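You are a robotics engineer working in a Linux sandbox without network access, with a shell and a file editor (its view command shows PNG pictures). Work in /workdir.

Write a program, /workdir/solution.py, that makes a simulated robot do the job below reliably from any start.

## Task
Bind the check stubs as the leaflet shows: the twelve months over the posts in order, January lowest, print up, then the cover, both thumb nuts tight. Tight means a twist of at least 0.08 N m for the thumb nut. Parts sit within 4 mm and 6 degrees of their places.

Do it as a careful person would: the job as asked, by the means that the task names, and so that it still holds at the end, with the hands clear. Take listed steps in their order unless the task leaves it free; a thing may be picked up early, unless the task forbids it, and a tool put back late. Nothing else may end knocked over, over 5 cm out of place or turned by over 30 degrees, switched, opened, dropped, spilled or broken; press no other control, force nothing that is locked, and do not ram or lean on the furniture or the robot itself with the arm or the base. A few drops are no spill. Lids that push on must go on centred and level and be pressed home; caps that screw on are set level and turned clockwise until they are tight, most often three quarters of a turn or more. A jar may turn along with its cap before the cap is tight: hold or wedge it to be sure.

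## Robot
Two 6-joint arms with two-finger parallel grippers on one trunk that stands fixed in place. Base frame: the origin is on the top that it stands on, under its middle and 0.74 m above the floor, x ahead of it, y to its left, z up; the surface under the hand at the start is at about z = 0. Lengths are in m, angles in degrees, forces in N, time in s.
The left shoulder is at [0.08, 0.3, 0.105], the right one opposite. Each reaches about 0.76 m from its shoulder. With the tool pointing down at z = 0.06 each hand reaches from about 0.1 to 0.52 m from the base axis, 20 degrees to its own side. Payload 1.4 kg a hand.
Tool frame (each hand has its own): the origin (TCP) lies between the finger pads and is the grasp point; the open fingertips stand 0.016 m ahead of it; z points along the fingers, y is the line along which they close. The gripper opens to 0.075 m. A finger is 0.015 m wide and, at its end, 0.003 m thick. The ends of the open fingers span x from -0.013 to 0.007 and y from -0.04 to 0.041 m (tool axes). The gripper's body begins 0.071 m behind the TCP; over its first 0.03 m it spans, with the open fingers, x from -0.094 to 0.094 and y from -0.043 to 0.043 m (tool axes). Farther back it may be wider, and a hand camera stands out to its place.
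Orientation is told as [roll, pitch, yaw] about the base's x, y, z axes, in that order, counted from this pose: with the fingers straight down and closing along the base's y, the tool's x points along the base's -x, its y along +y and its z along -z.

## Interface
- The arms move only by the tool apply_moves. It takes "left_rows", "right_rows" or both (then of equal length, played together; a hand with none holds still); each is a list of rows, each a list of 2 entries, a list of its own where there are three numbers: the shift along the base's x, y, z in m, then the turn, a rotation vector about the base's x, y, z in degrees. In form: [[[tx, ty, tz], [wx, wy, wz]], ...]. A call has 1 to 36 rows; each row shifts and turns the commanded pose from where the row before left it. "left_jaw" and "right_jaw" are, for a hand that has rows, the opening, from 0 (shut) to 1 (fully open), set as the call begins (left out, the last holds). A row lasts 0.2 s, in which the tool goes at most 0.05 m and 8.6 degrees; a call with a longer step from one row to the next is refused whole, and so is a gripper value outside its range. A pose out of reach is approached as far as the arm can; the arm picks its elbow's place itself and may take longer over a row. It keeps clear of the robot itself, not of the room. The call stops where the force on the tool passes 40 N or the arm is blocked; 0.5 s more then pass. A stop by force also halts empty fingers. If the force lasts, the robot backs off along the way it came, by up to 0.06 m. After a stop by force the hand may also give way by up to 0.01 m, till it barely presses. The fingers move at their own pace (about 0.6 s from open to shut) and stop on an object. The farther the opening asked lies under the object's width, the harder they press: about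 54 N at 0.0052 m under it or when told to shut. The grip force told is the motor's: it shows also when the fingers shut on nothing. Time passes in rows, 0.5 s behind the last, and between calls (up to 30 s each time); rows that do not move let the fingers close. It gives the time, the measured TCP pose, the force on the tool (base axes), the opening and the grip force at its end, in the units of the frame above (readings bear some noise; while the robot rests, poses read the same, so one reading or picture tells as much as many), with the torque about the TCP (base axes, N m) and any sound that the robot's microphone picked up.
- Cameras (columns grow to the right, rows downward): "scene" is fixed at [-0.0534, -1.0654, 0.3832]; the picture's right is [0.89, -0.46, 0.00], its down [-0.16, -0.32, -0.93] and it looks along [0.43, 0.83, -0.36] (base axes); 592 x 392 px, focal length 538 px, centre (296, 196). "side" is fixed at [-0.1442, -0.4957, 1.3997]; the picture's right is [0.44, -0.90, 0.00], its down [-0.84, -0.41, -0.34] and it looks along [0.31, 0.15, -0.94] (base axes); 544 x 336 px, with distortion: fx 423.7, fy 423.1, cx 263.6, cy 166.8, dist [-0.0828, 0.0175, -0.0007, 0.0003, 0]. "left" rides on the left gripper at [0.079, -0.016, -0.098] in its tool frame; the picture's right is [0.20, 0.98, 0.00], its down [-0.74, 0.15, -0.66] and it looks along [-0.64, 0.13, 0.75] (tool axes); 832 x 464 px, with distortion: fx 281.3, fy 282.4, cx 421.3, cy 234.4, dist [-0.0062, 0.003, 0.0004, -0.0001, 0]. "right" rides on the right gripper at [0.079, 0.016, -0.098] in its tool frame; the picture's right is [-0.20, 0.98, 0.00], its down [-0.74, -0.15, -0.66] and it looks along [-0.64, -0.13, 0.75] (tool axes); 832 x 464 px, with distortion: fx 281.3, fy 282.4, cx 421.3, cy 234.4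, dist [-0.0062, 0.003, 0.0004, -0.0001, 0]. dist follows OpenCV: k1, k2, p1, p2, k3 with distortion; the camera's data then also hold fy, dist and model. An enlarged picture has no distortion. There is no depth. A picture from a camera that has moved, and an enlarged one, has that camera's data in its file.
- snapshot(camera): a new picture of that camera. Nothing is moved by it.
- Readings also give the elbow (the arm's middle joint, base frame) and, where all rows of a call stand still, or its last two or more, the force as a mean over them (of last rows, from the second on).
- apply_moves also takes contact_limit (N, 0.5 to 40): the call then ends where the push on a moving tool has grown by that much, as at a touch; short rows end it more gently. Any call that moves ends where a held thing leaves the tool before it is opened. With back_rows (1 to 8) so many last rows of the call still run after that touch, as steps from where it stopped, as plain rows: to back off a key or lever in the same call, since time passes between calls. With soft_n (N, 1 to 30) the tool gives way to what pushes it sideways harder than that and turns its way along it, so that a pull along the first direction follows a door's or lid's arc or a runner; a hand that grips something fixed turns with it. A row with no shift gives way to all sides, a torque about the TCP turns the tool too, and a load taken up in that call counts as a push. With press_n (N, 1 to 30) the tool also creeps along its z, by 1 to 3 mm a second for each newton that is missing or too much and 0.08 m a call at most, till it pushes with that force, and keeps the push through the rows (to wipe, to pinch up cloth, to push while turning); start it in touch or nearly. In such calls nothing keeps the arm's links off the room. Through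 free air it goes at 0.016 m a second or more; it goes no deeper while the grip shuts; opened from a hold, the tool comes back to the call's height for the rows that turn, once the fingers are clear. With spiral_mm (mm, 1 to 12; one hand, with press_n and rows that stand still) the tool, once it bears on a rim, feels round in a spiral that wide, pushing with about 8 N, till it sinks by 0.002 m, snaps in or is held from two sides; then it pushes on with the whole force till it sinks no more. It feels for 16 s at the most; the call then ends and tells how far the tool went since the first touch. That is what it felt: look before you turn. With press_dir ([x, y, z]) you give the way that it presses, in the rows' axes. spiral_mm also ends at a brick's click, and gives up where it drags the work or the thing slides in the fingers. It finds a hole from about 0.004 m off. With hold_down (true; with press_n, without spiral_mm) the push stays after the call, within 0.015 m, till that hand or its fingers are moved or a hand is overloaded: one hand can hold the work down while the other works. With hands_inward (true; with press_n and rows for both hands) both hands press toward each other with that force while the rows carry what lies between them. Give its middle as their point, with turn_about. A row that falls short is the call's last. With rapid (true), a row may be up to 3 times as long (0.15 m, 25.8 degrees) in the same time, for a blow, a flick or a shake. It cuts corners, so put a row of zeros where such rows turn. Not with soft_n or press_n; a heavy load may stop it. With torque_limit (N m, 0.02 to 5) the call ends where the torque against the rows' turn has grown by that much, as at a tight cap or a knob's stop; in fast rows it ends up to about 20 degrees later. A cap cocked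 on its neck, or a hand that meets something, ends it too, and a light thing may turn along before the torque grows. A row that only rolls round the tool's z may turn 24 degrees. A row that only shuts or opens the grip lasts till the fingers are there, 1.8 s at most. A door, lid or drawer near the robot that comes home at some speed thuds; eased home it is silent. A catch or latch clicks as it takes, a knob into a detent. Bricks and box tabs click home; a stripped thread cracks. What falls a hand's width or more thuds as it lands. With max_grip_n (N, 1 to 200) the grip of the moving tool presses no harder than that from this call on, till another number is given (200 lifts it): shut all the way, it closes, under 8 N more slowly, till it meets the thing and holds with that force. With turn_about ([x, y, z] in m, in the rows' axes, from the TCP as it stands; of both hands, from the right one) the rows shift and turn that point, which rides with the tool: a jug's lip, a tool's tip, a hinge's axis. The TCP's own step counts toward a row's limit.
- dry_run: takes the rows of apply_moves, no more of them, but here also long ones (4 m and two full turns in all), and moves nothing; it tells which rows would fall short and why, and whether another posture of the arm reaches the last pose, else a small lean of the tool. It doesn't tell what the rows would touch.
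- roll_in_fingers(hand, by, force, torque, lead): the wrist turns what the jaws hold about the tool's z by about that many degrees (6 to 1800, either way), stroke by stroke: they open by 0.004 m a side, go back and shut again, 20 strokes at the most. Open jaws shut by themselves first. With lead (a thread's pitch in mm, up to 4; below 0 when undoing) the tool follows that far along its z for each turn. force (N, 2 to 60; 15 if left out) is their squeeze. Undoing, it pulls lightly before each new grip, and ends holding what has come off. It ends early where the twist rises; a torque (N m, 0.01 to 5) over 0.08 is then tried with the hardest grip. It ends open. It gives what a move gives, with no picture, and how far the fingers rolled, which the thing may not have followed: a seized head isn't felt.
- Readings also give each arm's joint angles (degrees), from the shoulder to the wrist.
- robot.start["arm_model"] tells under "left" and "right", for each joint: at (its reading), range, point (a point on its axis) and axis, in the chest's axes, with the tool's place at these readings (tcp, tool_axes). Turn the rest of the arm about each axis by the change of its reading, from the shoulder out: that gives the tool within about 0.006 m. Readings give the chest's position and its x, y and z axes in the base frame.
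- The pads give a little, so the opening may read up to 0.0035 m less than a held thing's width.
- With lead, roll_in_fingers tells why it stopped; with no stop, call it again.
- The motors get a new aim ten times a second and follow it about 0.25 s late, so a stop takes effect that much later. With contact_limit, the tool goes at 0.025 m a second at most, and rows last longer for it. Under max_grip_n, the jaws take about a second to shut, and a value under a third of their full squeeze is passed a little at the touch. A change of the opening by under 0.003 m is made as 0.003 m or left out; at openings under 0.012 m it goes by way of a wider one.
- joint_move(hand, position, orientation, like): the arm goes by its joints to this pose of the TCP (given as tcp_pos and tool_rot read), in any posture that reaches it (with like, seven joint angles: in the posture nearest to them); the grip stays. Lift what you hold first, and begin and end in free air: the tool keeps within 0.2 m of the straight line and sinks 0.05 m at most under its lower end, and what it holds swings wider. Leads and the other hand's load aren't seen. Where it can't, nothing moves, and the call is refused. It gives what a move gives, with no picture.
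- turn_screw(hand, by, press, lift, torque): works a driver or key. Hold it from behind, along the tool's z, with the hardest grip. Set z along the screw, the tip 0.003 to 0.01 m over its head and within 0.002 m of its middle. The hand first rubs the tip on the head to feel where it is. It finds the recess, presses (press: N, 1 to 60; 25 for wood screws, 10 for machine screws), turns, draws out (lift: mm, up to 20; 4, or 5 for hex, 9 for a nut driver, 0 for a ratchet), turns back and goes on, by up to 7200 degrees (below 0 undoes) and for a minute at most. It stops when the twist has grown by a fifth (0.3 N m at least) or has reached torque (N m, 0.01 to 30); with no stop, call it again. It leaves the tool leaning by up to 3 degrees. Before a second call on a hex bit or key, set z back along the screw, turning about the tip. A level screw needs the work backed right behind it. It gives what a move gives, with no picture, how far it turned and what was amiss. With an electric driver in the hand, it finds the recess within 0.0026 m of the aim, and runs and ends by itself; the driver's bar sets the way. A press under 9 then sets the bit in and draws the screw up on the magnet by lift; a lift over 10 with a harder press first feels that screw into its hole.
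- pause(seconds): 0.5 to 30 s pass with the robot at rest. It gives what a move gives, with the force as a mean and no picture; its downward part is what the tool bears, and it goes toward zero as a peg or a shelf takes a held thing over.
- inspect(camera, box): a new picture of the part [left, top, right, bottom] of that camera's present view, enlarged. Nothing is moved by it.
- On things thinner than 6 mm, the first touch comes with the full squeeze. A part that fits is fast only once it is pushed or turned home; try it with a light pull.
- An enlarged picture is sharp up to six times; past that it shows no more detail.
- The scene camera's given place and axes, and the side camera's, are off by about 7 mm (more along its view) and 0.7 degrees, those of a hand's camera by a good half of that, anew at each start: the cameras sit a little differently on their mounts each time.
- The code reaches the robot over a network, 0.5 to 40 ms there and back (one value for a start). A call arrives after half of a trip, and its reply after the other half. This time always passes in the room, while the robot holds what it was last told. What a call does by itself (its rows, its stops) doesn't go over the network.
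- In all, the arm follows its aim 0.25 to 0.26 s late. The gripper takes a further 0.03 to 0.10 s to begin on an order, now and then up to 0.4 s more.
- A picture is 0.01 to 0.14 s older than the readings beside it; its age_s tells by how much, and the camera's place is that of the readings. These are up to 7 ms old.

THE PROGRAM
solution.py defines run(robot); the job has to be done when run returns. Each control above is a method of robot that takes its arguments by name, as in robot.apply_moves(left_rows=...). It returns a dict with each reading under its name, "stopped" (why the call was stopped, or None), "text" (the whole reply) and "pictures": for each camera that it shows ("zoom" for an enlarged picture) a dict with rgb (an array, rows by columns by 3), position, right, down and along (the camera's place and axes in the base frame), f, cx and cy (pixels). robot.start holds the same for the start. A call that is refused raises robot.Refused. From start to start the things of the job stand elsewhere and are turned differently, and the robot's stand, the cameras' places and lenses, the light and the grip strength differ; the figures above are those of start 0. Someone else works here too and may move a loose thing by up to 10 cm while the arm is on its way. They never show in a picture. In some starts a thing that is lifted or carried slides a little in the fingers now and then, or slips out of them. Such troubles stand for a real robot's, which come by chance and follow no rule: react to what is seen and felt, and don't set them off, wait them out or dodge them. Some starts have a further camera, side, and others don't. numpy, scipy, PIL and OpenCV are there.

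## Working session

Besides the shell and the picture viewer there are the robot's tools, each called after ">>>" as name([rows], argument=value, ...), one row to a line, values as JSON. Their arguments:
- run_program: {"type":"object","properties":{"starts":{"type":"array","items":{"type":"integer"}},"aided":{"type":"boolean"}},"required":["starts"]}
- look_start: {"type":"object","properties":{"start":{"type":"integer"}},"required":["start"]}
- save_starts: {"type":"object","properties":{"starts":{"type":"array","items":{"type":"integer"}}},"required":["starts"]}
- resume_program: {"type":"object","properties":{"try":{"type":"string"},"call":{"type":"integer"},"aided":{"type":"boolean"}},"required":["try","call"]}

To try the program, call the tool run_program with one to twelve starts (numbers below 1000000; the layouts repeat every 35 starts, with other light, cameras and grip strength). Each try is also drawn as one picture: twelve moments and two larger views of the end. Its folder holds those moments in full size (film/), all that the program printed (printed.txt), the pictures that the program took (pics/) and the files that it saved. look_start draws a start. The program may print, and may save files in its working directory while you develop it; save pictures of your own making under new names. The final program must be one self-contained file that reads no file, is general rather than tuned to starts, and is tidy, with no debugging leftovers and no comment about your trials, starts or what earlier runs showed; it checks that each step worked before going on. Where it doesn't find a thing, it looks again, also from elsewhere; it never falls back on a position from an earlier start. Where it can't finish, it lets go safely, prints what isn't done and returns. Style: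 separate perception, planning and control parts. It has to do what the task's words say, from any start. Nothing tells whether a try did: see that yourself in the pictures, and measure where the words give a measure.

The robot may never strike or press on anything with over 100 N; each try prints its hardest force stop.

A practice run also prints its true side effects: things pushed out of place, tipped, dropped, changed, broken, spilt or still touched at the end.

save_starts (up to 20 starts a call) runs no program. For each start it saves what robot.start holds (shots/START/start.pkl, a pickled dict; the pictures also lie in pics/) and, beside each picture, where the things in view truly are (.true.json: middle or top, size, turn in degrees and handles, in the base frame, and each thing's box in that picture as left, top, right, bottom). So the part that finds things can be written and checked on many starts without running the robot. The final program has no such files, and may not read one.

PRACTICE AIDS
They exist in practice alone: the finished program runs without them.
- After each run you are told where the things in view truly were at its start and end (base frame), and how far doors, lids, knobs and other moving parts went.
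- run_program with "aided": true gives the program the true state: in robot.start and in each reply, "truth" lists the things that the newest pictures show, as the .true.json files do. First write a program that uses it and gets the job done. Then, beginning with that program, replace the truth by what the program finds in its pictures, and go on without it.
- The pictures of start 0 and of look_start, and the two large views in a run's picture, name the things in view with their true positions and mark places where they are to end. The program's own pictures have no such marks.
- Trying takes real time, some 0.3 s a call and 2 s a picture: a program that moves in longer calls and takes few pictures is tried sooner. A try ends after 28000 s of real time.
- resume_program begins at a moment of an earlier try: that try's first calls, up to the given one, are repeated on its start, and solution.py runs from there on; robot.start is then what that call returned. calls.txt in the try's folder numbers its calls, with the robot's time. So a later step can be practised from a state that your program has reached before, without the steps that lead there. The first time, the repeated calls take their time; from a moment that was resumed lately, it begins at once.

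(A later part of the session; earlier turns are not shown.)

```bash
cd /workdir; cat src/30_view.py src/32_edges.py src/33_plan_view.py src/34_leaves.py src/35_file.py
```

```text
# ================================================================ perception

PIXEL_MIDDLE = 0.5
GAMMA = 2.2


class View:
    """One picture with its lens. Poses of things are given in the camera's frame."""

    def __init__(self, picture):
        self.rgb = np.asarray(picture["rgb"], np.float32)
        self.height, self.width = self.rgb.shape[:2]
        self.focal = np.array([picture["f"], picture.get("fy", picture["f"])], float)
        self.centre = np.array([picture["cx"], picture["cy"]], float)
        self.dist = np.asarray(picture.get("dist", np.zeros(5)), float)
        axes = np.column_stack([picture["right"], picture["down"], picture["along"]])
        self.told = pose(picture["position"], Rotation.from_matrix(axes).as_matrix())
        self.hidden = np.zeros((self.height, self.width), np.uint8)

    def project(self, points):
        """Pixels of points in the camera's frame."""
        points = np.asarray(points, float)
        depth = np.maximum(points[..., 2], 1e-3)
        x, y = points[..., 0] / depth, points[..., 1] / depth
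        k1, k2, p1, p2, k3 = self.dist
        r2 = np.minimum(x * x + y * y, 4.0)
        gain = 1 + r2 * (k1 + r2 * (k2 + r2 * k3))
        bent = np.stack([x * gain + 2 * p1 * x * y + p2 * (r2 + 2 * x * x),
                         y * gain + 2 * p2 * x * y + p1 * (r2 + 2 * y * y)], -1)
        return bent * self.focal + self.centre - PIXEL_MIDDLE

    def rays(self, pixels):
        """Unit directions, in the camera's frame, of the given pixels."""
        pixels = np.asarray(pixels, float)
        rays = np.ones(pixels.shape[:-1] + (3,))
        rays[..., :2] = (pixels - self.centre) / self.focal
        for _ in range(4):
            rays[..., :2] += (pixels - self.project(rays)) / self.focal
        return rays / np.linalg.norm(rays, axis=-1, keepdims=True)

    def sample(self, pixels, image=None):
        """Colours at a two-dimensional array of pixels."""
        image = self.rgb if image is None else image
        return cv2.remap(image, np.asarray(pixels, np.float32), None, cv2.INTER_LINEAR,
                         borderMode=cv2.BORDER_REPLICATE)

    def hide(self, corners):
        """Marks what lies behind the convex body with these corners."""
        if corners[:, 2].min() > 5 * MM:
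            hull = cv2.convexHull(np.round(np.clip(self.project(corners), -9000, 9000)).astype(np.int32))
            cv2.fillConvexPoly(self.hidden, hull, 1)
            cv2.polylines(self.hidden, [hull], True, 1, 3)

    def without(self, corners):
        """A copy in which what lies behind that body is marked too."""
        view = copy.copy(self)
        view.hidden = self.hidden.copy()
        view.hide(corners)
        return view

    def shows(self, pixels, margin=1):
        """Which pixels lie in the picture and are not known to be covered."""
        u, v = pixels[..., 0], pixels[..., 1]
        inside = (u >= margin) & (v >= margin) & (u < self.width - margin) & (v < self.height - margin)
        rows = np.clip(v, 0, self.height - 1).astype(int)
        columns = np.clip(u, 0, self.width - 1).astype(int)
        return inside & (self.hidden[rows, columns] == 0)

    def face(self, frame, size, step):
        """The plane z = 0 of a frame seen square-on (x to the right, y up), and where it shows."""
        x = np.arange(-size[0] / 2 + step / 2, size[0] / 2, step)
        y = np.arange(size[1] / 2 - step / 2, -size[1] / 2, -step)
        grid = np.stack([*np.meshgrid(x, y), np.zeros((len(y), len(x)))], -1)
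        points = carry(frame, grid)
        pixels = self.project(points)
        return self.sample(pixels), self.shows(pixels) & (points[..., 2] > 0.01)
@dataclass
class Outline:
    """Points on a model's edges, the directions across and along them, and how the light changes outward.

    A shade of 1 means lighter outward, -1 darker outward, 0 either.
    """
    points: np.ndarray
    outward: np.ndarray
    along: np.ndarray
    shade: np.ndarray

    def __getitem__(self, chosen):
        return Outline(*(part[chosen] for part in vars(self).values()))


def joined(outlines):
    return Outline(*(np.concatenate(parts) for parts in zip(*(vars(outline).values() for outline in outlines))))


def straight_edge(start, end, outward, shade=0, spacing=2 * MM):
    start, end = np.asarray(start, float), np.asarray(end, float)
    count = max(2, int(norm(end - start) / spacing))
    along = (end - start) / norm(end - start)
    return Outline(np.linspace(start, end, count), np.tile(outward, (count, 1)), np.tile(along, (count, 1)),
                   np.full(count, shade))


def rectangle_edge(size, middle=(0.0, 0.0, 0.0), shade=0, corner=2.5 * MM):
    edges = []
    for out, half_out, run, half_run in ((X, size[0] / 2, Y, size[1] / 2), (Y, size[1] / 2, X, size[0] / 2)):
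        for side in (-1, 1):
            foot, half = np.asarray(middle) + side * half_out * out, run * (half_run - corner)
            edges.append(straight_edge(foot - half, foot + half, side * out, shade))
    return joined(edges)


def circle_edge(middle, radius, shade=0, count=20):
    angle = np.arange(count) * 2 * math.pi / count
    radial = np.column_stack([np.cos(angle), np.sin(angle), np.zeros(count)])
    return Outline(middle + radius * radial, radial, np.cross(Z, radial), np.full(count, shade))


def slab_edges(view, frame, top, thickness):
    """The edges of a slab's top, and those of its foot that stand clear of them in the picture."""
    foot = Outline(top.points - Z * thickness, top.outward, top.along, top.shade)
    pixels, normals = edge_normals(view, top, frame)
    clear = ((view.project(carry(frame, foot.points)) - pixels) * normals).sum(1)
    return joined([top[(clear < 0.7) | (clear > 2.5)], foot[clear > 2.5][::2]])


def edge_normals(view, outline, frame):
    """Pixels of an outline and its outward normals in the picture."""
    pixels = view.project(carry(frame, outline.points))
    run = view.project(carry(frame, outline.points + 0.1 * MM * outline.along)) - pixels
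    out = view.project(carry(frame, outline.points + 0.1 * MM * outline.outward)) - pixels
    normals = run[:, ::-1] * [1, -1] / (np.linalg.norm(run, axis=1, keepdims=True) + 1e-12)
    return pixels, normals * np.sign((normals * out).sum(1))[:, None]


def edge_slopes(view, points, normals, frame):
    """How far each edge moves along its normal, in pixels, with a nudge of the frame."""
    x, y, z = carry(frame, points).T
    nx, ny = (normals * view.focal).T
    shift = np.column_stack([nx / z, ny / z, -(nx * x + ny * y) / z ** 2]) @ frame[:3, :3]
    return np.hstack([shift, np.cross(points, shift)])


def peak_near(values, index):
    """For each row, the place of the peak at or next to the sample `index`, in fractions of a sample."""
    rows = np.arange(len(values))
    index = index - 1 + np.argmax([values[rows, index + k] for k in (-1, 0, 1)], axis=0)
    before, at, after = (values[rows, index + k] for k in (-1, 0, 1))
    return index + np.clip(0.5 * (before - after) / np.minimum(before - 2 * at + after, -1e-9), -1, 1)


def row_slopes(colours):
    return ndimage.gaussian_filter1d(colours, 1.3, axis=1, order=1, mode="nearest")


class Profiles:
    """The picture along short lines across an outline, with the steps of colour that lie on them."""

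    def __init__(self, view, outline, frame, reach):
        pixels, normals = edge_normals(view, outline, frame)
        seen = view.shows(pixels + normals) & view.shows(pixels - normals) & (carry(frame, outline.points)[:, 2] > 0.02)
        self.count = int(seen.sum())
        if not self.count:
            return
        self.pitch = max(0.5, reach / 40)
        self.offsets = np.arange(-int(reach / self.pitch) - 4, int(reach / self.pitch) + 5) * self.pitch
        self.slopes = edge_slopes(view, outline.points[seen], normals[seen], frame)
        lines = pixels[seen, None] + normals[seen, None] * self.offsets[None, :, None]
        run = normals[seen, None, ::-1] * [1, -1]
        self.colours = sum(view.sample(lines + run * k) for k in (-1.0, 0.0, 1.0)) / 3
        rise = row_slopes(np.log(self.colours + 25))
        steep = np.linalg.norm(rise, axis=2)
        is_step = (steep == ndimage.maximum_filter1d(steep, 3, axis=1)) & (steep > 0.02) & view.shows(lines)
        is_step &= rise.sum(2) * outline.shade[seen, None] >= 0
        is_step[:, :3] = is_step[:, -3:] = False
        self.strength = is_step * steep / (steep + 0.05)

    def consensus(self, covariance, miss):
        """The nudge that puts most of the outline on steps; the prior is centred on the nudge `miss`."""
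        centre = self.slopes @ miss
        spread = np.sqrt(((self.slopes @ covariance) * self.slopes).sum(1) + 1)
        chance = self.strength ** 2 * np.exp(-0.5 * ((self.offsets - centre[:, None]) / spread[:, None]) ** 2) + 1e-12
        drawn = np.random.default_rng(0).choice(chance.size, (500, 7), p=(chance / chance.sum()).ravel())
        rows, columns = np.unravel_index(drawn, chance.shape)
        stiffness = np.linalg.inv(covariance)
        slopes = np.swapaxes(self.slopes[rows], 1, 2)
        pull = slopes @ (self.offsets[columns] - centre[rows])[..., None]
        steps = np.linalg.solve(slopes @ self.slopes[rows] + self.pitch ** 2 * stiffness, pull)[..., 0]
        steps = np.vstack([steps, np.zeros(6), -miss])
        around = np.array([np.roll(self.strength, -k, axis=1) * math.exp(-k * k / 5) for k in range(-3, 4)])
        worth, target = around.max(0), self.offsets + (around.argmax(0) - 3) * self.pitch - centre[:, None]
        lines = np.arange(self.count)
        for keep in (40, 20, 8, 1):
            places = np.round(((steps + miss) @ self.slopes.T - self.offsets[0]) / self.pitch)
            places = np.clip(places, 0, len(self.offsets) - 1).astype(int)
            score = worth[lines, places].sum(1) - 0.5 * ((steps @ stiffness) * steps).sum(1)
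            places = places[np.argsort(-score)[:keep]]
            weighted = self.slopes.T * worth[lines, places][:, None]
            pull = weighted @ target[lines, places][..., None]
            steps = np.linalg.solve(weighted @ self.slopes + self.pitch ** 2 * stiffness, pull)[..., 0]
        return steps[0] + miss

    def nearest(self):
        """Which lines have a step, and its offset, measured in linear light."""
        score = self.strength * np.exp(-0.5 * (self.offsets / 1.5) ** 2)
        steep = np.linalg.norm(row_slopes(self.colours ** GAMMA), axis=2)
        places = peak_near(steep, np.maximum(score.argmax(1), 3))
        return score.max(1) > 0, self.offsets[0] + self.pitch * places


@dataclass
class Fit:
    """A pose in the camera's frame, its information matrix, and the share and number of edges that agree."""
    frame: np.ndarray
    information: np.ndarray = field(default_factory=lambda: np.zeros((6, 6)))
    support: float = 0.0
    count: int = 0


def covariance_of(shift, turn):
    return np.diag(np.r_[np.broadcast_to(shift, 3), np.broadcast_to(turn, 3)] ** 2.0)


def fit_outline(view, outline_at, expected, covariance):
    """Fits a model to the picture's edges. `outline_at` gives the model's outline for a pose."""
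    frame = expected
    outline = outline_at(frame)
    slopes = edge_slopes(view, outline.points, edge_normals(view, outline, frame)[1], frame)
    reach = min(2.5 * np.sqrt(np.percentile(((slopes @ covariance) * slopes).sum(1), 80)), 60.0)
    while reach > 1.5:
        profiles = Profiles(view, outline_at(frame), frame, reach + 1)
        if profiles.count < 8:
            return Fit(expected)
        frame = nudge(frame, profiles.consensus(covariance, difference(frame, expected)))
        reach *= 0.35
    stiffness = np.linalg.inv(covariance) / 9
    for tolerance in (1.5, 0.9, 0.6):
        profiles = Profiles(view, outline_at(frame), frame, 2.5)
        if profiles.count < 8:
            return Fit(expected)
        found, offsets = profiles.nearest()
        step, hold = np.zeros(6), stiffness @ difference(frame, expected)
        for _ in range(4):
            misses = offsets - profiles.slopes @ step
            weighted = profiles.slopes.T * found / (1 + (misses / tolerance) ** 2) ** 2 / 0.8 ** 2
            information = weighted @ profiles.slopes
            step = np.linalg.solve(information + stiffness, weighted @ offsets + hold)
        frame = nudge(frame, step)
    agree = int((found & (np.abs(misses) < 0.8)).sum())
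    return Fit(frame, information, agree / profiles.count, agree)
class PlanView:
    """A picture laid out on a level plane over the work area, as seen from straight above."""
    SIZE = np.array([0.76, 1.56])

    def __init__(self, view, camera, height, step=1 * MM):
        self.frame, self.step = pose((0.28, 0.0, height)), step
        self.rgb, self.shown = view.face(inverse(camera) @ self.frame, self.SIZE, step)
        rows, columns = np.ogrid[:self.shown.shape[0], :self.shown.shape[1]]
        column, row = self.pixel(camera[:3, 3])
        self.shown &= np.hypot(columns - column, rows - row) * step < 2.2 * (camera[2, 3] - height)

    def place(self, pixels):
        flat = ((np.asarray(pixels, float) + 0.5) * self.step - self.SIZE / 2) * [1, -1]
        return np.concatenate([flat, np.zeros(flat.shape[:-1] + (1,))], -1) + self.frame[:3, 3]

    def pixel(self, points):
        flat = (np.asarray(points) - self.frame[:3, 3])[..., :2] * [1, -1]
        return (flat + self.SIZE / 2) / self.step - 0.5

    def edge_field(self):
        """Edges as complex numbers: strength times twice the direction across them."""
        light = cv2.GaussianBlur(np.log(self.rgb + 25), (0, 0), 0.7)
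        rise = cv2.Sobel(light, cv2.CV_32F, 1, 0) / 8 - 1j * cv2.Sobel(light, cv2.CV_32F, 0, 1) / 8
        doubled = (rise * rise).sum(2)
        steep = np.sqrt(np.abs(doubled)) + 1e-9
        return doubled / steep / (steep + 0.04)


class Mosaic:
    """Several pictures, each with its camera's pose, laid over each other at one height; known bodies are left out."""
    STEP, BORDER = 2 * MM, 200

    def __init__(self, pictures, height, bodies=(), rim=4 * MM):
        self.plans = [PlanView(view, camera, height, self.STEP) for view, camera in pictures]
        self.place, self.pixel = self.plans[0].place, self.plans[0].pixel
        covered = np.zeros(self.plans[0].shown.shape, np.uint8)
        for corners in bodies:
            cv2.fillConvexPoly(covered, cv2.convexHull(np.round(self.pixel(corners)).astype(np.int32)), 1)
        self.free = cv2.dilate(covered, np.ones((1 + 2 * round(rim / self.STEP),) * 2)) == 0

    def blend(self, field_of):
        """The mean of a field over the pictures that show each place."""
        weights = [cv2.erode(plan.shown.astype(np.uint8), np.ones((5, 5))) for plan in self.plans]
        total = sum(field_of(plan) * weight for plan, weight in zip(self.plans, weights))
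        return self.free * total / (sum(weights) + np.float32(0.3))

    def match(self, outline, yaws):
        """For each place, how well the outline lies on the pictures' edges, and with which yaw."""
        edges = self.blend(PlanView.edge_field)
        parts = [np.pad(cv2.GaussianBlur(part.astype(np.float32), (0, 0), 1.0), self.BORDER)
                 for part in (edges.real, edges.imag)]
        rows, columns = edges.shape
        best, best_yaw = np.zeros(edges.shape, np.float32), np.zeros(edges.shape)
        for yaw in yaws:
            turn, score = rotation(Z * yaw), np.zeros(edges.shape, np.float32)
            for point, outward in zip(outline.points @ turn.T / self.STEP, outline.outward @ turn.T):
                top, left = self.BORDER - round(point[1]), self.BORDER + round(point[0])
                across = complex(*outward[:2]) ** 2
                for part, weight in zip(parts, (across.real, across.imag)):
                    score += weight * part[top:top + rows, left:left + columns]
            best_yaw[score > best], best = yaw, np.maximum(score, best)
        return best / len(outline.points), best_yaw

    def search(self, outline, yaws):
        """The level poses where the outline lies best on the pictures' edges, the best first."""
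        score, yaw = self.match(outline, yaws)
        return [flat_pose(*self.place(peak), yaw[peak[1], peak[0]]) for peak in peaks_of(score, 15, 0.0)[:4]]


def peaks_of(values, apart, least):
    """Columns and rows of the local peaks, the highest first."""
    found = np.argwhere((values == cv2.dilate(values, np.ones((apart, apart)))) & (values > least))
    return found[np.argsort(-values[tuple(found.T)])][:, ::-1]
READING_RANGE = 0.52


def leaf_outline(view, name, frame):
    size = size_of(name)
    edges = [slab_edges(view, frame, rectangle_edge(size), size[2])]
    edges += [circle_edge(hole, HOLE_RADIUS, 1) for hole in HOLES]
    if name == COVER:
        edges.append(rectangle_edge(LABEL_SIZE, LABEL_MIDDLE, -1))
    return joined(edges)


def face_colour(view, frame):
    """The colour of the blank strip between a leaf's holes."""
    strip, shown = view.face(frame @ pose((0, 16 * MM, 0)), (52 * MM, 10 * MM), 2 * MM)
    return np.median(strip[shown], axis=0) if shown.sum() > 5 else None


def dark_spots(plan):
    """Round dark spots of a hole's size that have an even, brighter surround."""
    light = np.log(plan.rgb.mean(2) + 12)
    response = cv2.GaussianBlur(light, (0, 0), 5.0) - cv2.GaussianBlur(light, (0, 0), 2.2)
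    spots = peaks_of(response * plan.shown, 7, 0.05)[:3000].astype(np.float32)
    if not len(spots):
        return spots
    angle = np.arange(16) * math.pi / 8
    ring = spots[:, None] + 7.0 * np.column_stack([np.cos(angle), np.sin(angle)]).astype(np.float32)
    smooth = cv2.GaussianBlur(light, (0, 0), 1.0)
    around = np.sort(cv2.remap(smooth, ring, None, cv2.INTER_LINEAR), axis=1)
    middle = cv2.remap(smooth, spots[:, None], None, cv2.INTER_LINEAR)[:, 0]
    depth = around[:, 8] - middle
    return spots[(depth > 0.17) & (around[:, 1] - middle > 0.55 * depth) & (around[:, 14] - around[:, 8] < 0.5 * depth)]


def leaf_guesses(view, camera):
    """Poses, in the camera's frame, of leaves whose holes two dark spots could be."""
    plan = PlanView(view, camera, MAT_TOP + PAD_SIZE[2])
    span = HOLES[1, 0] - HOLES[0, 0]
    for left, right in itertools.permutations(plan.place(dark_spots(plan)), 2):
        apart = math.dist(left, right)
        if 0.8 * span < apart < 1.25 * span:
            middle = camera[:3, 3] + ((left + right) / 2 - camera[:3, 3]) * span / apart
            frame = flat_pose(*middle, math.atan2(right[1] - left[1], right[0] - left[0]))
            guess = inverse(camera) @ frame @ pose(-HOLES.mean(0))
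            if norm(guess[:3, 3]) < READING_RANGE and looks_printed(view, guess):
                yield guess


def looks_printed(view, frame):
    """Whether the face is blank between the holes and has print below them."""
    face, shown = view.face(frame, (80 * MM, 44 * MM), 1 * MM)
    if shown.mean() < 0.7:
        return False
    light = np.log(face.mean(2) + 12)
    detail = light - cv2.GaussianBlur(light, (0, 0), 5.0)
    blank, printed = (light[2:13, 14:66] - cv2.blur(light[2:13, 14:66], (13, 11))).std(), detail[16:34, 14:66].std()
    return blank < 0.1 and printed > 2 * blank and printed > 0.03


def bears_label(view, frame):
    """Whether the face is dark with a light label, as the cover's is."""
    label, shown = view.face(frame @ pose(LABEL_MIDDLE), np.multiply(LABEL_SIZE, 0.85), 2 * MM)
    colour = face_colour(view, frame)
    return colour is not None and shown.mean() > 0.6 and np.median(label[shown]) > 1.6 * colour.mean()
def cylinder_sides(frame, top, bottom, radius, spacing=2 * MM):
    """The two edges that an upright cylinder shows to the camera."""
    eye = inverse(frame)[:3, 3] - top
    aside = np.cross(Z, eye) / max(norm(eye[:2]), 1e-9)
    return joined([straight_edge(top + side * radius * aside, bottom + side * radius * aside, side * aside, 0, spacing)
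                   for side in (-1, 1)])


def in_sight(outline, frame, low, high):
    """The part of an outline that the box between two corners does not cover."""
    eye = inverse(frame)[:3, 3]
    shares = (np.array([low, high])[:, None] - eye) / (outline.points - eye + 1e-12)
    return outline[shares.min(0).max(1) > np.minimum(shares.max(0).min(1), 1)]


def file_outline(view, filled, frame):
    """The base and the posts, as far as a stack of the height `filled` leaves them to be seen."""
    edges = [slab_edges(view, frame, rectangle_edge(BASE_SIZE, corner=5 * MM), BASE_SIZE[2])]
    eye = inverse(frame)[:3, 3]
    for post in HOLES:
        tip, neck = post + Z * POST_HEIGHT, post + Z * (POST_HEIGHT - THREAD_LENGTH)
        if filled + 8 * MM < neck[2]:
            edges.append(cylinder_sides(frame, neck - Z * 2 * MM, post + Z * (filled + 3 * MM), POST_RADIUS, 3 * MM))
        edges.append(cylinder_sides(frame, tip - Z * 2 * MM, neck + Z * 2 * MM, THREAD_RADIUS, 1 * MM))
        if eye[2] > tip[2] and view.focal[0] * TIP_RADIUS / norm(eye - tip) > 2.5:
            edges.append(circle_edge(tip, TIP_RADIUS, 0, 16))
    if not filled:
        return joined(edges + [rectangle_edge(DASH_SIZE, dash, -1, 0.6 * MM) for dash in DASHES])
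    reach = COVER_SIZE / 2 + 1 * MM
    return in_sight(joined(edges), frame, (-reach[0], -reach[1], 0.0), (reach[0], reach[1], filled + 1 * MM))


def nut_outline(frame):
    """The rim of the end that faces the camera, the two sides, and what shows of the other rim."""
    radius, height = NUT_SIZE[0] / 2, NUT_SIZE[2]
    eye = inverse(frame)[:3, 3]
    near, far = (0.0, -height) if eye[2] > -height / 2 else (-height, 0.0)
    edges = [circle_edge(Z * near, radius - 0.25 * MM, 0, 48)]
    if norm(eye[:2]) > 0.15 * norm(eye):
        other = circle_edge(Z * far, radius - 0.25 * MM, 0, 48)
        edges.append(other[other.outward @ eye > 0.2 * norm(eye[:2])])
        edges.append(cylinder_sides(frame, -Z * 1.5 * MM, Z * (1.5 * MM - height), radius, 1 * MM))
    return joined(edges)
```

```bash
cd /workdir; cat src/36_print.py src/37_table.py src/38_fingers.py src/40_belief.py dev/devrun.py dev/lib.py build.py
```

```text
# Widths of the bold capitals on the pads, in thousandths of the type size.
LETTER_WIDTHS = {"E": 667, "F": 611, "G": 778, "I": 278, "J": 556, "L": 611, "M": 833, "O": 778,
                 "P": 667, "S": 667, "T": 611, "V": 667, "Y": 667}
KERNING = {"AY": -92, "LY": -92, "RY": -37, "TO": -18}
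PRINT_STEP = 0.5 * MM
PRINT_BAND = (96 * MM, 19 * MM)
PRINT_MIDDLE = (0.0, -2 * MM, 0.0)
QUARTER_HUES = (208.0, 102.0, 50.0, 352.0)


@functools.cache
def word_picture(word):
    """The word as it is printed: centred, as large as fits, ink = 1."""
    widths = [LETTER_WIDTHS.get(letter, 722) for letter in word]
    steps = [width + KERNING.get(word[i:i + 2], 0) for i, width in enumerate(widths)]
    scale = 8 * min(0.090 / sum(steps), 0.0235 / 1000) / PRINT_STEP
    shape = [8 * round(length / PRINT_STEP) for length in PRINT_BAND]
    sheet = np.zeros(shape[::-1], np.float32)
    left, height = (shape[0] - scale * sum(steps)) / 2, round(700 * scale)
    for letter, width, step in zip(word, widths, steps):
        glyph = np.zeros((160, 160), np.uint8)
        cv2.putText(glyph, letter, (20, 130), cv2.FONT_HERSHEY_SIMPLEX, 4, 255, 20)
        x, y, w, h = cv2.boundingRect(glyph)
        bearing = 15 if letter in "AJTVY" else 55
        glyph = cv2.resize(glyph[y:y + h, x:x + w], (round((width - 2 * bearing) * scale), height))
        top, start = (shape[1] - height) // 2, round(left + bearing * scale)
        sheet[top:top + height, start:start + glyph.shape[1]] += glyph / 255
        left += step * scale
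    small = cv2.resize(np.minimum(sheet, 1), None, fx=1 / 8, fy=1 / 8, interpolation=cv2.INTER_AREA)
    return cv2.GaussianBlur(small, (0, 0), 1.2)


def month_scores(view, frame):
    """How well the print and the colour of a pad agree with each month."""
    band, shown = view.face(frame @ pose(PRINT_MIDDLE), np.add(PRINT_BAND, 2 * MM), PRINT_STEP)
    colour = face_colour(view, frame)
    if shown.mean() < 0.8 or colour is None:
        return np.zeros(len(MONTHS))
    light = cv2.GaussianBlur(band.mean(2), (0, 0), 0.8)
    paper = cv2.blur(cv2.dilate(light, np.ones((19, 19))), (19, 19))
    ink = np.where(shown, 1 - light / (paper + 1), 0).astype(np.float32)
    scores = np.array([cv2.matchTemplate(ink, word_picture(month), cv2.TM_CCOEFF_NORMED).max() for month in MONTHS])
    hue = cv2.cvtColor(colour.reshape(1, 1, 3) / 255, cv2.COLOR_RGB2HSV)[0, 0, 0]
    off_colour = np.abs(wrap((np.repeat(QUARTER_HUES, 3) - hue) * DEG)) > 45 * DEG
    return scores - 0.2 * off_colour


def read_leaf(view, frame):
    """The name of the leaf that has this pose in the picture; None if it cannot be told."""
    if bears_label(view, frame):
        return COVER
    scores = month_scores(view, frame)
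    second, best = np.sort(scores)[-2:]
    return MONTHS[scores.argmax()] if best > 0.68 and best > second + 0.04 else None
def find_mat(pictures):
    """The pose of the mat's top."""
    found = Mosaic(pictures, MAT_TOP).search(rectangle_edge(MAT_SIZE)[::8], np.arange(-12, 12.1, 0.5) * DEG)
    return found[0] if found else None


def find_leaflet(pictures, mat, taken):
    """The middle of the leaflet's foot (x away from the robot): the stretch of close print behind the mat."""
    mosaic = Mosaic(pictures, 0.0, taken, 8 * MM)
    busy = mosaic.blend(lambda plan: np.abs(plan.edge_field()))
    behind, beside = MAT_SIZE[0] / 2 + np.arange(0.01, 0.13, mosaic.STEP), np.arange(-0.7, 0.7, mosaic.STEP)
    grid = np.stack(np.broadcast_arrays(behind[:, None], beside, 0.0), -1)
    strip = cv2.remap(busy.astype(np.float32), mosaic.pixel(carry(mat, grid)).astype(np.float32), None, cv2.INTER_LINEAR)
    half = round(LEAFLET_WIDTH / 2 / mosaic.STEP)
    middle = ndimage.uniform_filter1d(np.minimum(strip[15:45].mean(0), 0.3), 2 * half).argmax()
    depthwise = strip[:, max(middle - half, 0):middle + half].mean(1)
    foot = np.argmax(depthwise > (depthwise.min() + depthwise.max()) / 2)
    return mat @ pose((behind[foot], beside[middle], -MAT_TOP))


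def find_cloths(pictures, taken):
    """Pose and footprint of each large, strongly coloured thing beside the mat."""
    mosaic = Mosaic(pictures, 10 * MM, taken)
    coloured = mosaic.blend(lambda plan: np.ptp(plan.rgb, axis=2) > 0.4 * plan.rgb.max(2) + 4) > 0.6
    mask = cv2.morphologyEx(coloured.astype(np.uint8), cv2.MORPH_OPEN, np.ones((9, 9)))
    cloths = []
    for contour in cv2.findContours(mask, cv2.RETR_EXTERNAL, cv2.CHAIN_APPROX_SIMPLE)[0]:
        if cv2.contourArea(contour) * mosaic.STEP ** 2 > 0.009:
            middle, size, angle = cv2.minAreaRect(contour)
            cloths.append((flat_pose(*mosaic.place(middle)[:2], 0.0, -angle * DEG), np.multiply(size, mosaic.STEP)))
    return cloths


def yellowness(rgb):
    return (rgb[..., :2].min(-1) - rgb[..., 2]) / (rgb[..., 1] + 30)


def nut_spots(pictures, taken):
    """Places of round, yellowish spots of a nut's size, the clearest first."""
    mosaic = Mosaic(pictures, MAT_TOP + 0.7 * NUT_SIZE[2], taken, 0.0)
    ring = cv2.circle(np.zeros((21, 21), np.uint8), (10, 10), 9, 1).astype(np.float32)

    def brass(plan):
        yellow = np.maximum(yellowness(plan.rgb), 0)
        return cv2.GaussianBlur(yellow, (0, 0), 2.0) - np.sqrt(np.abs(cv2.filter2D(yellow ** 2, -1, ring / ring.sum())))

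    score = mosaic.blend(brass) + mosaic.match(circle_edge(np.zeros(3), NUT_SIZE[0] / 2, count=16), [0.0])[0]
    return list(mosaic.place(peaks_of(score.astype(np.float32), 13, 0.2)[:6]))
# A finger's corners: along the tool's x, outward from its gripping face, along the tool's z.
FINGER_TIP = np.array([[5.0, 0.0, 16.0], [-5.2, 0.0, 16.0], [5.6, 2.8, 17.1]]) * MM
FINGER_FRONT = np.array([[5.6, 2.8, 17.1], [5.8, 7.7, -11.4], [6.0, 20.3, -42.0]]) * MM
FINGER_BACK = np.array([[-5.2, 0.0, 16.0], [-17.7, 0.0, 2.4], [-51.7, 2.3, -35.0]]) * MM
FINGER_ROOT = np.array([[6.0, 27.0, -61.0], [6.0, 0.0, -61.0], [-60.0, 0.0, -46.0], [-7.0, 32.0, -46.0]]) * MM
FULL_OPENING = 75 * MM


def finger_points(corners, side, opening):
    return (corners + Y * opening / 2) * [1, side, 1]


def camera_mount(hand):
    """Where a hand's camera is meant to be, in the tool's frame."""
    side = 1 if hand == "right" else -1
    axes = np.array([[-0.2031 * side, -0.7384, -0.6430], [0.9792, -0.1533 * side, -0.1332 * side], [0, -0.6567, 0.7542]])
    return pose((0.0784, 0.0163 * side, -0.098), Rotation.from_matrix(axes).as_matrix())


def finger_outline(opening):
    edges = []
    for side in (-1, 1):
        for corners, outward in ((FINGER_FRONT, Y * side), (FINGER_BACK, -X), (FINGER_TIP[:2], Z), (FINGER_TIP[::2], Z)):
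            points = finger_points(corners, side, opening)
            for start, end in zip(points, points[1:]):
                edges.append(straight_edge(0.85 * start + 0.15 * end, 0.15 * start + 0.85 * end, outward, 1))
    return joined(edges)


def hide_gripper(view, tool, opening):
    """Marks the pixels that the gripper covers; `tool` is its pose in the camera's frame."""
    view.hide(carry(tool, box_corners((-60 * MM, -55 * MM, -85 * MM), (6 * MM, 55 * MM, -59 * MM))))
    for side in (-1, 1):
        knuckle = np.array([FINGER_FRONT[1], FINGER_FRONT[1] * [1, 0, 1], FINGER_BACK[1]])
        for piece in (np.vstack([FINGER_TIP, knuckle]), np.vstack([knuckle, FINGER_ROOT])):
            view.hide(carry(tool, finger_points(piece, side, opening)))


def find_fingers(views, tool):
    """The tool's pose in the camera's frame: the open fingers stay dark in pictures taken in several postures."""
    view = copy.copy(views[0])
    view.rgb, view.hidden = np.max([each.rgb for each in views], axis=0), np.zeros_like(view.hidden)
    outline = finger_outline(FULL_OPENING)
    light = cv2.GaussianBlur(np.log(view.rgb.mean(2) + 20), (0, 0), 1.0)
    shifts = np.stack(np.meshgrid(*[np.arange(-48.0, 49.0, 1.5)] * 2), -1).reshape(-1, 1, 2)
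    guesses = []
    for depth in np.arange(-20, 21, 2.5) * MM:
        frame = pose(Z * depth) @ tool
        pixels, normals = edge_normals(view, outline, frame)
        rise = view.sample(pixels + shifts + 2 * normals, light) - view.sample(pixels + shifts - 2 * normals, light)
        score = np.clip(rise, -0.1, 0.4).mean(1)
        shift = shifts[score.argmax(), 0] / view.focal * frame[2, 3]
        guesses.append((score.max(), pose(np.r_[shift, 0.0]) @ frame))
    rough = max(guesses, key=lambda guess: guess[0])[1]
    return fit_outline(view, lambda _: outline, rough, covariance_of(2 * MM, 0.2 * DEG))
class Belief:
    """An extended Kalman filter over the arms' errors, the cameras' mounts and the poses of things."""
    ARM_SPREAD = np.r_[ArmModel.SPREAD, np.array([3.0, 3.0, 6.0]) * MM, np.full(3, 0.4 * DEG)]
    DOUBTED = np.r_[np.full(3, 5 * MM), np.full(3, 2 * DEG)]
    NOISE_FLOOR = np.diag(np.r_[np.full(3, 0.1 * MM), np.full(3, 0.05 * DEG)] ** 2)

    def __init__(self, models):
        self.models = models
        self.things = {}
        self.postures = {}
        self.covariance = np.diag(np.tile(self.ARM_SPREAD, len(models)) ** 2)
        self.slots = dict(zip(models, np.split(np.arange(len(self.covariance)), len(models))))

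    def doubt(self):
        """Keeps the estimates but drops the trust in them, so that the same pictures can be weighed anew."""
        self.covariance = np.diag(np.r_[np.tile(self.ARM_SPREAD, len(self.models)) / 2,
                                        np.tile(self.DOUBTED, len(self.slots) - len(self.models))] ** 2)

    def place(self, name, frame, spread):
        """Begins afresh with a thing: it is at `frame`, give or take `spread` in its own axes."""
        if name not in self.slots:
            self.slots[name] = len(self.covariance) + np.arange(6)
            self.covariance = np.pad(self.covariance, (0, 6))
        self.things[name] = frame
        self.covariance[self.slots[name]] = 0
        self.covariance[:, self.slots[name]] = 0
        self.loosen(name, spread)

    def forget(self, name):
        self.things.pop(name, None)

    def loosen(self, name, spread):
        self.covariance[self.slots[name], self.slots[name]] += np.square(spread)

    def spread(self, name):
        return np.sqrt(self.covariance[self.slots[name], self.slots[name]])

    def moved(self, hand, path):
        """An arm has gone along a path of joint readings: its backlash shifts and its drift is drawn anew."""
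        path = np.array([self.postures.get(hand, path[0]), *path])
        model, steps, self.postures[hand] = self.models[hand], np.diff(path, axis=0), path[-1]
        for step in steps[:, 0]:
            model.slack = float(np.clip(model.slack + step / (0.1 * DEG), -1, 1))
        kept = np.exp(-np.minimum(np.abs(steps).sum(0), 2 * DEG) / (15 * DEG) - norm(path[-1] - path[0]) / (50 * DEG))
        slots = self.slots[hand][ArmModel.DRIFT]
        model.errors[ArmModel.DRIFT] *= kept
        self.covariance[slots] *= kept[:, None]
        self.covariance[:, slots] *= kept
        self.covariance[slots, slots] += (1 - kept ** 2) * ArmModel.DRIFT_SPREAD ** 2

    def prediction(self, hand, q, name):
        """A thing's pose in a hand camera's frame, and how it is nudged by the state."""
        camera, camera_slopes = self.models[hand].camera_slopes(q)
        frame = inverse(camera) @ self.things[name]
        slopes = np.zeros((6, len(self.covariance)))
        slopes[:, self.slots[hand]] = -adjoint(frame) @ camera_slopes
        slopes[:, self.slots[name]] = np.eye(6)
        return frame, slopes

    def expect(self, hand, q, name):
        """A thing's pose in a hand camera's frame, and the covariance of that."""
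        frame, slopes = self.prediction(hand, q, name)
        return frame, slopes @ self.covariance @ slopes.T + self.NOISE_FLOOR

    def surprise(self, hand, q, name, fit):
        """The squared Mahalanobis distance of a fit from what was expected."""
        frame, covariance = self.expect(hand, q, name)
        miss = difference(frame, fit.frame)
        return float(miss @ np.linalg.solve(np.eye(6) + fit.information @ covariance, fit.information @ miss))

    def see(self, hand, q, name, fit):
        frame, slopes = self.prediction(hand, q, name)
        self.update(slopes, difference(frame, fit.frame), fit.information)

    def see_fingers(self, hand, fit):
        tool = inverse(self.models[hand].mount)
        slopes = np.zeros((6, len(self.covariance)))
        slopes[:, self.slots[hand][-6:]] = -adjoint(tool)
        self.update(slopes, difference(tool, fit.frame), fit.information)

    def trust_home(self, hand, spread):
        """Takes it that in its home posture the tool lies about where it is read."""
        model = self.models[hand]
        q = model.home
        slopes = np.zeros((6, len(self.covariance)))
        slopes[:, self.slots[hand][:-6]] = adjoint(inverse(model.mount)) @ model.camera_slopes(q)[1][:, :-6]
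        miss = difference(model.forward(q), model.linkage.forward(q))
        self.update(slopes, miss, np.diag([spread ** -2] * 3 + [0.0] * 3))

    def know(self, name, frame, information):
        """Takes in what is known of a thing's pose from elsewhere than a picture."""
        slopes = np.zeros((6, len(self.covariance)))
        slopes[:, self.slots[name]] = np.eye(6)
        self.update(slopes, difference(self.things[name], frame), information)

    def update(self, slopes, miss, information):
        shared = self.covariance @ slopes.T
        gain = shared @ np.linalg.solve(np.eye(6) + information @ (slopes @ shared + self.NOISE_FLOOR), information)
        step = gain @ miss
        self.covariance -= gain @ shared.T
        self.covariance = (self.covariance + self.covariance.T) / 2
        for hand, model in self.models.items():
            model.errors += step[self.slots[hand][:-6]]
            model.mount = nudge(model.mount, step[self.slots[hand][-6:]])
        for name, frame in self.things.items():
            self.things[name] = nudge(frame, step[self.slots[name]])
# appended to development builds only
import pickle, os, sys, traceback, time
MMDEG = np.array([MM] * 3 + [DEG] * 3)
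np.set_printoptions(suppress=True, linewidth=200, precision=2)
_D = dict(calls=0, pics=0, job=None, log=open('trace.txt', 'w'), t0=time.time())
def _fmt(a):
    if isinstance(a, (float, np.floating)): return '%.3g' % a
    return str(a).replace('\n', '')
def trace(*a):
    if a[0] == 'CHECKPOINT':
        job = a[1]; w = job.worker
        pickle.dump(dict(belief=_state(w.belief), scene={k: v for k, v in vars(w.scene).items() if k not in ('belief', 'things', 'held')}, hand=w.arm.hand, last=w.last_seen), open('state_%d.pkl' % _D['calls'], 'wb'))
        a = ('CHECKPOINT', 'call', _D['calls'], 'stack', len(w.scene.stack), 'real %d s' % (time.time() - _D['t0']))
    line = ' '.join(map(_fmt, a)); _D['log'].write(line + '\n'); _D['log'].flush()
    if a[0] in ('SETBACK', 'NOTE'): print('call', _D['calls'], line)
def _state(B): return dict(things=dict(B.things), slots=B.slots, covariance=B.covariance, postures=B.postures, models={h: (m.errors, m.mount, m.slack, m.home) for h, m in B.models.items()})
def _load(job, S):
    w = job.worker; B = w.belief; b = S['belief']; B.things.update(b['things']); B.slots, B.covariance, B.postures = b['slots'], b['covariance'], b['postures']
    for h, m in B.models.items(): m.errors, m.mount, m.slack, m.home = b['models'][h]
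    vars(w.scene).update(S['scene']); w.arm = w.arms[S['hand']]; w.last_seen = S['last']
class Spy:
    def __init__(s, robot): s.r = robot; s.start = robot.start; s.Refused = robot.Refused
    def __getattr__(s, name):
        def call(**k):
            _D['calls'] += 1; r = getattr(s.r, name)(**k); w = _D['job'].worker
            if name in ('snapshot', 'inspect'):
                p = dict(list(r['pictures'].values())[0]); p['rgb'] = cv2.imencode('.jpg', p['rgb'], [cv2.IMWRITE_JPEG_QUALITY, 98, cv2.IMWRITE_JPEG_SAMPLING_FACTOR, cv2.IMWRITE_JPEG_SAMPLING_FACTOR_444])[1]; held = w.scene.held
                pickle.dump(dict(pic=p, hand=w.arm.hand, q=w.arm.q, opening=w.arm.opening, camera=w.arm.camera, mount=w.arm.model.mount, things=dict(w.scene.things), stack=list(w.scene.stack), held=held and (held.name, held.frame), truth=r.get('truth'), mat=w.scene.mat), open('look_%04d.pkl' % _D['calls'], 'wb'))
                trace('#%d' % _D['calls'], name, *k.values())
            elif name != 'dry_run':
                h = 'left' if 'left_rows' in k or k.get('hand') == 'left' else 'right'
                extra = [l[:200] for l in r.get('text', '').split('\n') if any(x in l for x in ('out of reach', 'sound', 'heard', 'thud'))]
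                trace('#%d' % _D['calls'], h[0], name[:5], len(k.get(h + '_rows', [])), {a: b for a, b in k.items() if 'rows' not in a} or '', 't', int(r['clock']), np.round(np.array(r[h + '_tcp_pos']) / MM, 1), 'F', r[h + '_wrist_force'], 'T', r[h + '_torque'], 'w %.1f' % (r[h + '_width'] / MM), r[h + '_grasp_force'], ('STOP ' + r['stopped']) if r.get('stopped') else '', extra or '')
            return r
        return call
def dev_job(robot):
    spy = Spy(robot)
    if RESUME:
        run_, call = RESUME; first = pickle.load(open('/workdir/runs/%s/start.pkl' % run_, 'rb')); spy.start = dict(first, **{k: v for k, v in robot.start.items() if k not in ('pictures', 'arm_model')})
        now = spy.start; spy.start = first; job = _D['job'] = Job(spy)
        for arm in job.worker.arms.values(): arm.note(now if arm.hand + '_tcp_pos' in robot.start else first)
        _load(job, pickle.load(open('/workdir/runs/%s/state_%d.pkl' % (run_, call), 'rb'))); _D['calls'] = call
    else: first = robot.start; job = _D['job'] = Job(spy)
    pickle.dump(first, open('start.pkl', 'wb'))
    return job
def run(robot):
    job = dev_job(robot)
    try: EXPERIMENT(job)
    except Exception: print(traceback.format_exc()[-900:]); trace(traceback.format_exc())
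    print('calls', _D['calls'], 'real %d s' % (time.time() - _D['t0']), 'stack', len(job.scene.stack))
def EXPERIMENT(job): job.do(); job.worker.park()
import glob,sys,pickle
for _f in sorted(glob.glob('/workdir/src/*.py')): exec(compile(open(_f).read(),_f,'exec'))
MMDEG=np.array([MM]*3+[DEG]*3)
def trace(*a): pass
np.set_printoptions(suppress=True,linewidth=170,precision=4)
def mont(ims,out='/workdir/dev/m.png',cols=2,size=None):
    size=size or ims[0].shape[1::-1]
    T=[cv2.resize(np.clip(i if i.ndim==3 else np.dstack([i]*3),0,255).astype(np.uint8),size,interpolation=cv2.INTER_AREA) for i in ims]
    while len(T)%cols: T.append(np.zeros_like(T[0]))
    cv2.imwrite(out,np.vstack([np.hstack(T[i:i+cols]) for i in range(0,len(T),cols)])[...,::-1])
"""build.py [final | dev [RUN CALL] [experiment.py]]"""
import glob, re, sys
parts = [open(f).read().strip('\n') for f in sorted(glob.glob('/workdir/src/*.py'))]
text = '\n\n\n'.join(parts) + '\n'
args = sys.argv[1:]
if args[0] == 'final':
    text = ''.join(line for line in text.splitlines(True) if not re.match(r'\s*(if .*: )?trace\(', line))
    assert 'trace(' not in text
else:
    extra = [a for a in args[1:] if a.endswith('.py')]; rest = [a for a in args[1:] if not a.endswith('.py')]
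    text += '\nRESUME = %r\n' % ((rest[0], int(rest[1])) if rest else None,) + open('/workdir/dev/devrun.py').read() + ''.join(open(e).read() for e in extra)
compile(text, 'solution.py', 'exec')
open('/workdir/solution.py', 'w').write(text)
print(len(text.splitlines()), 'lines')
```

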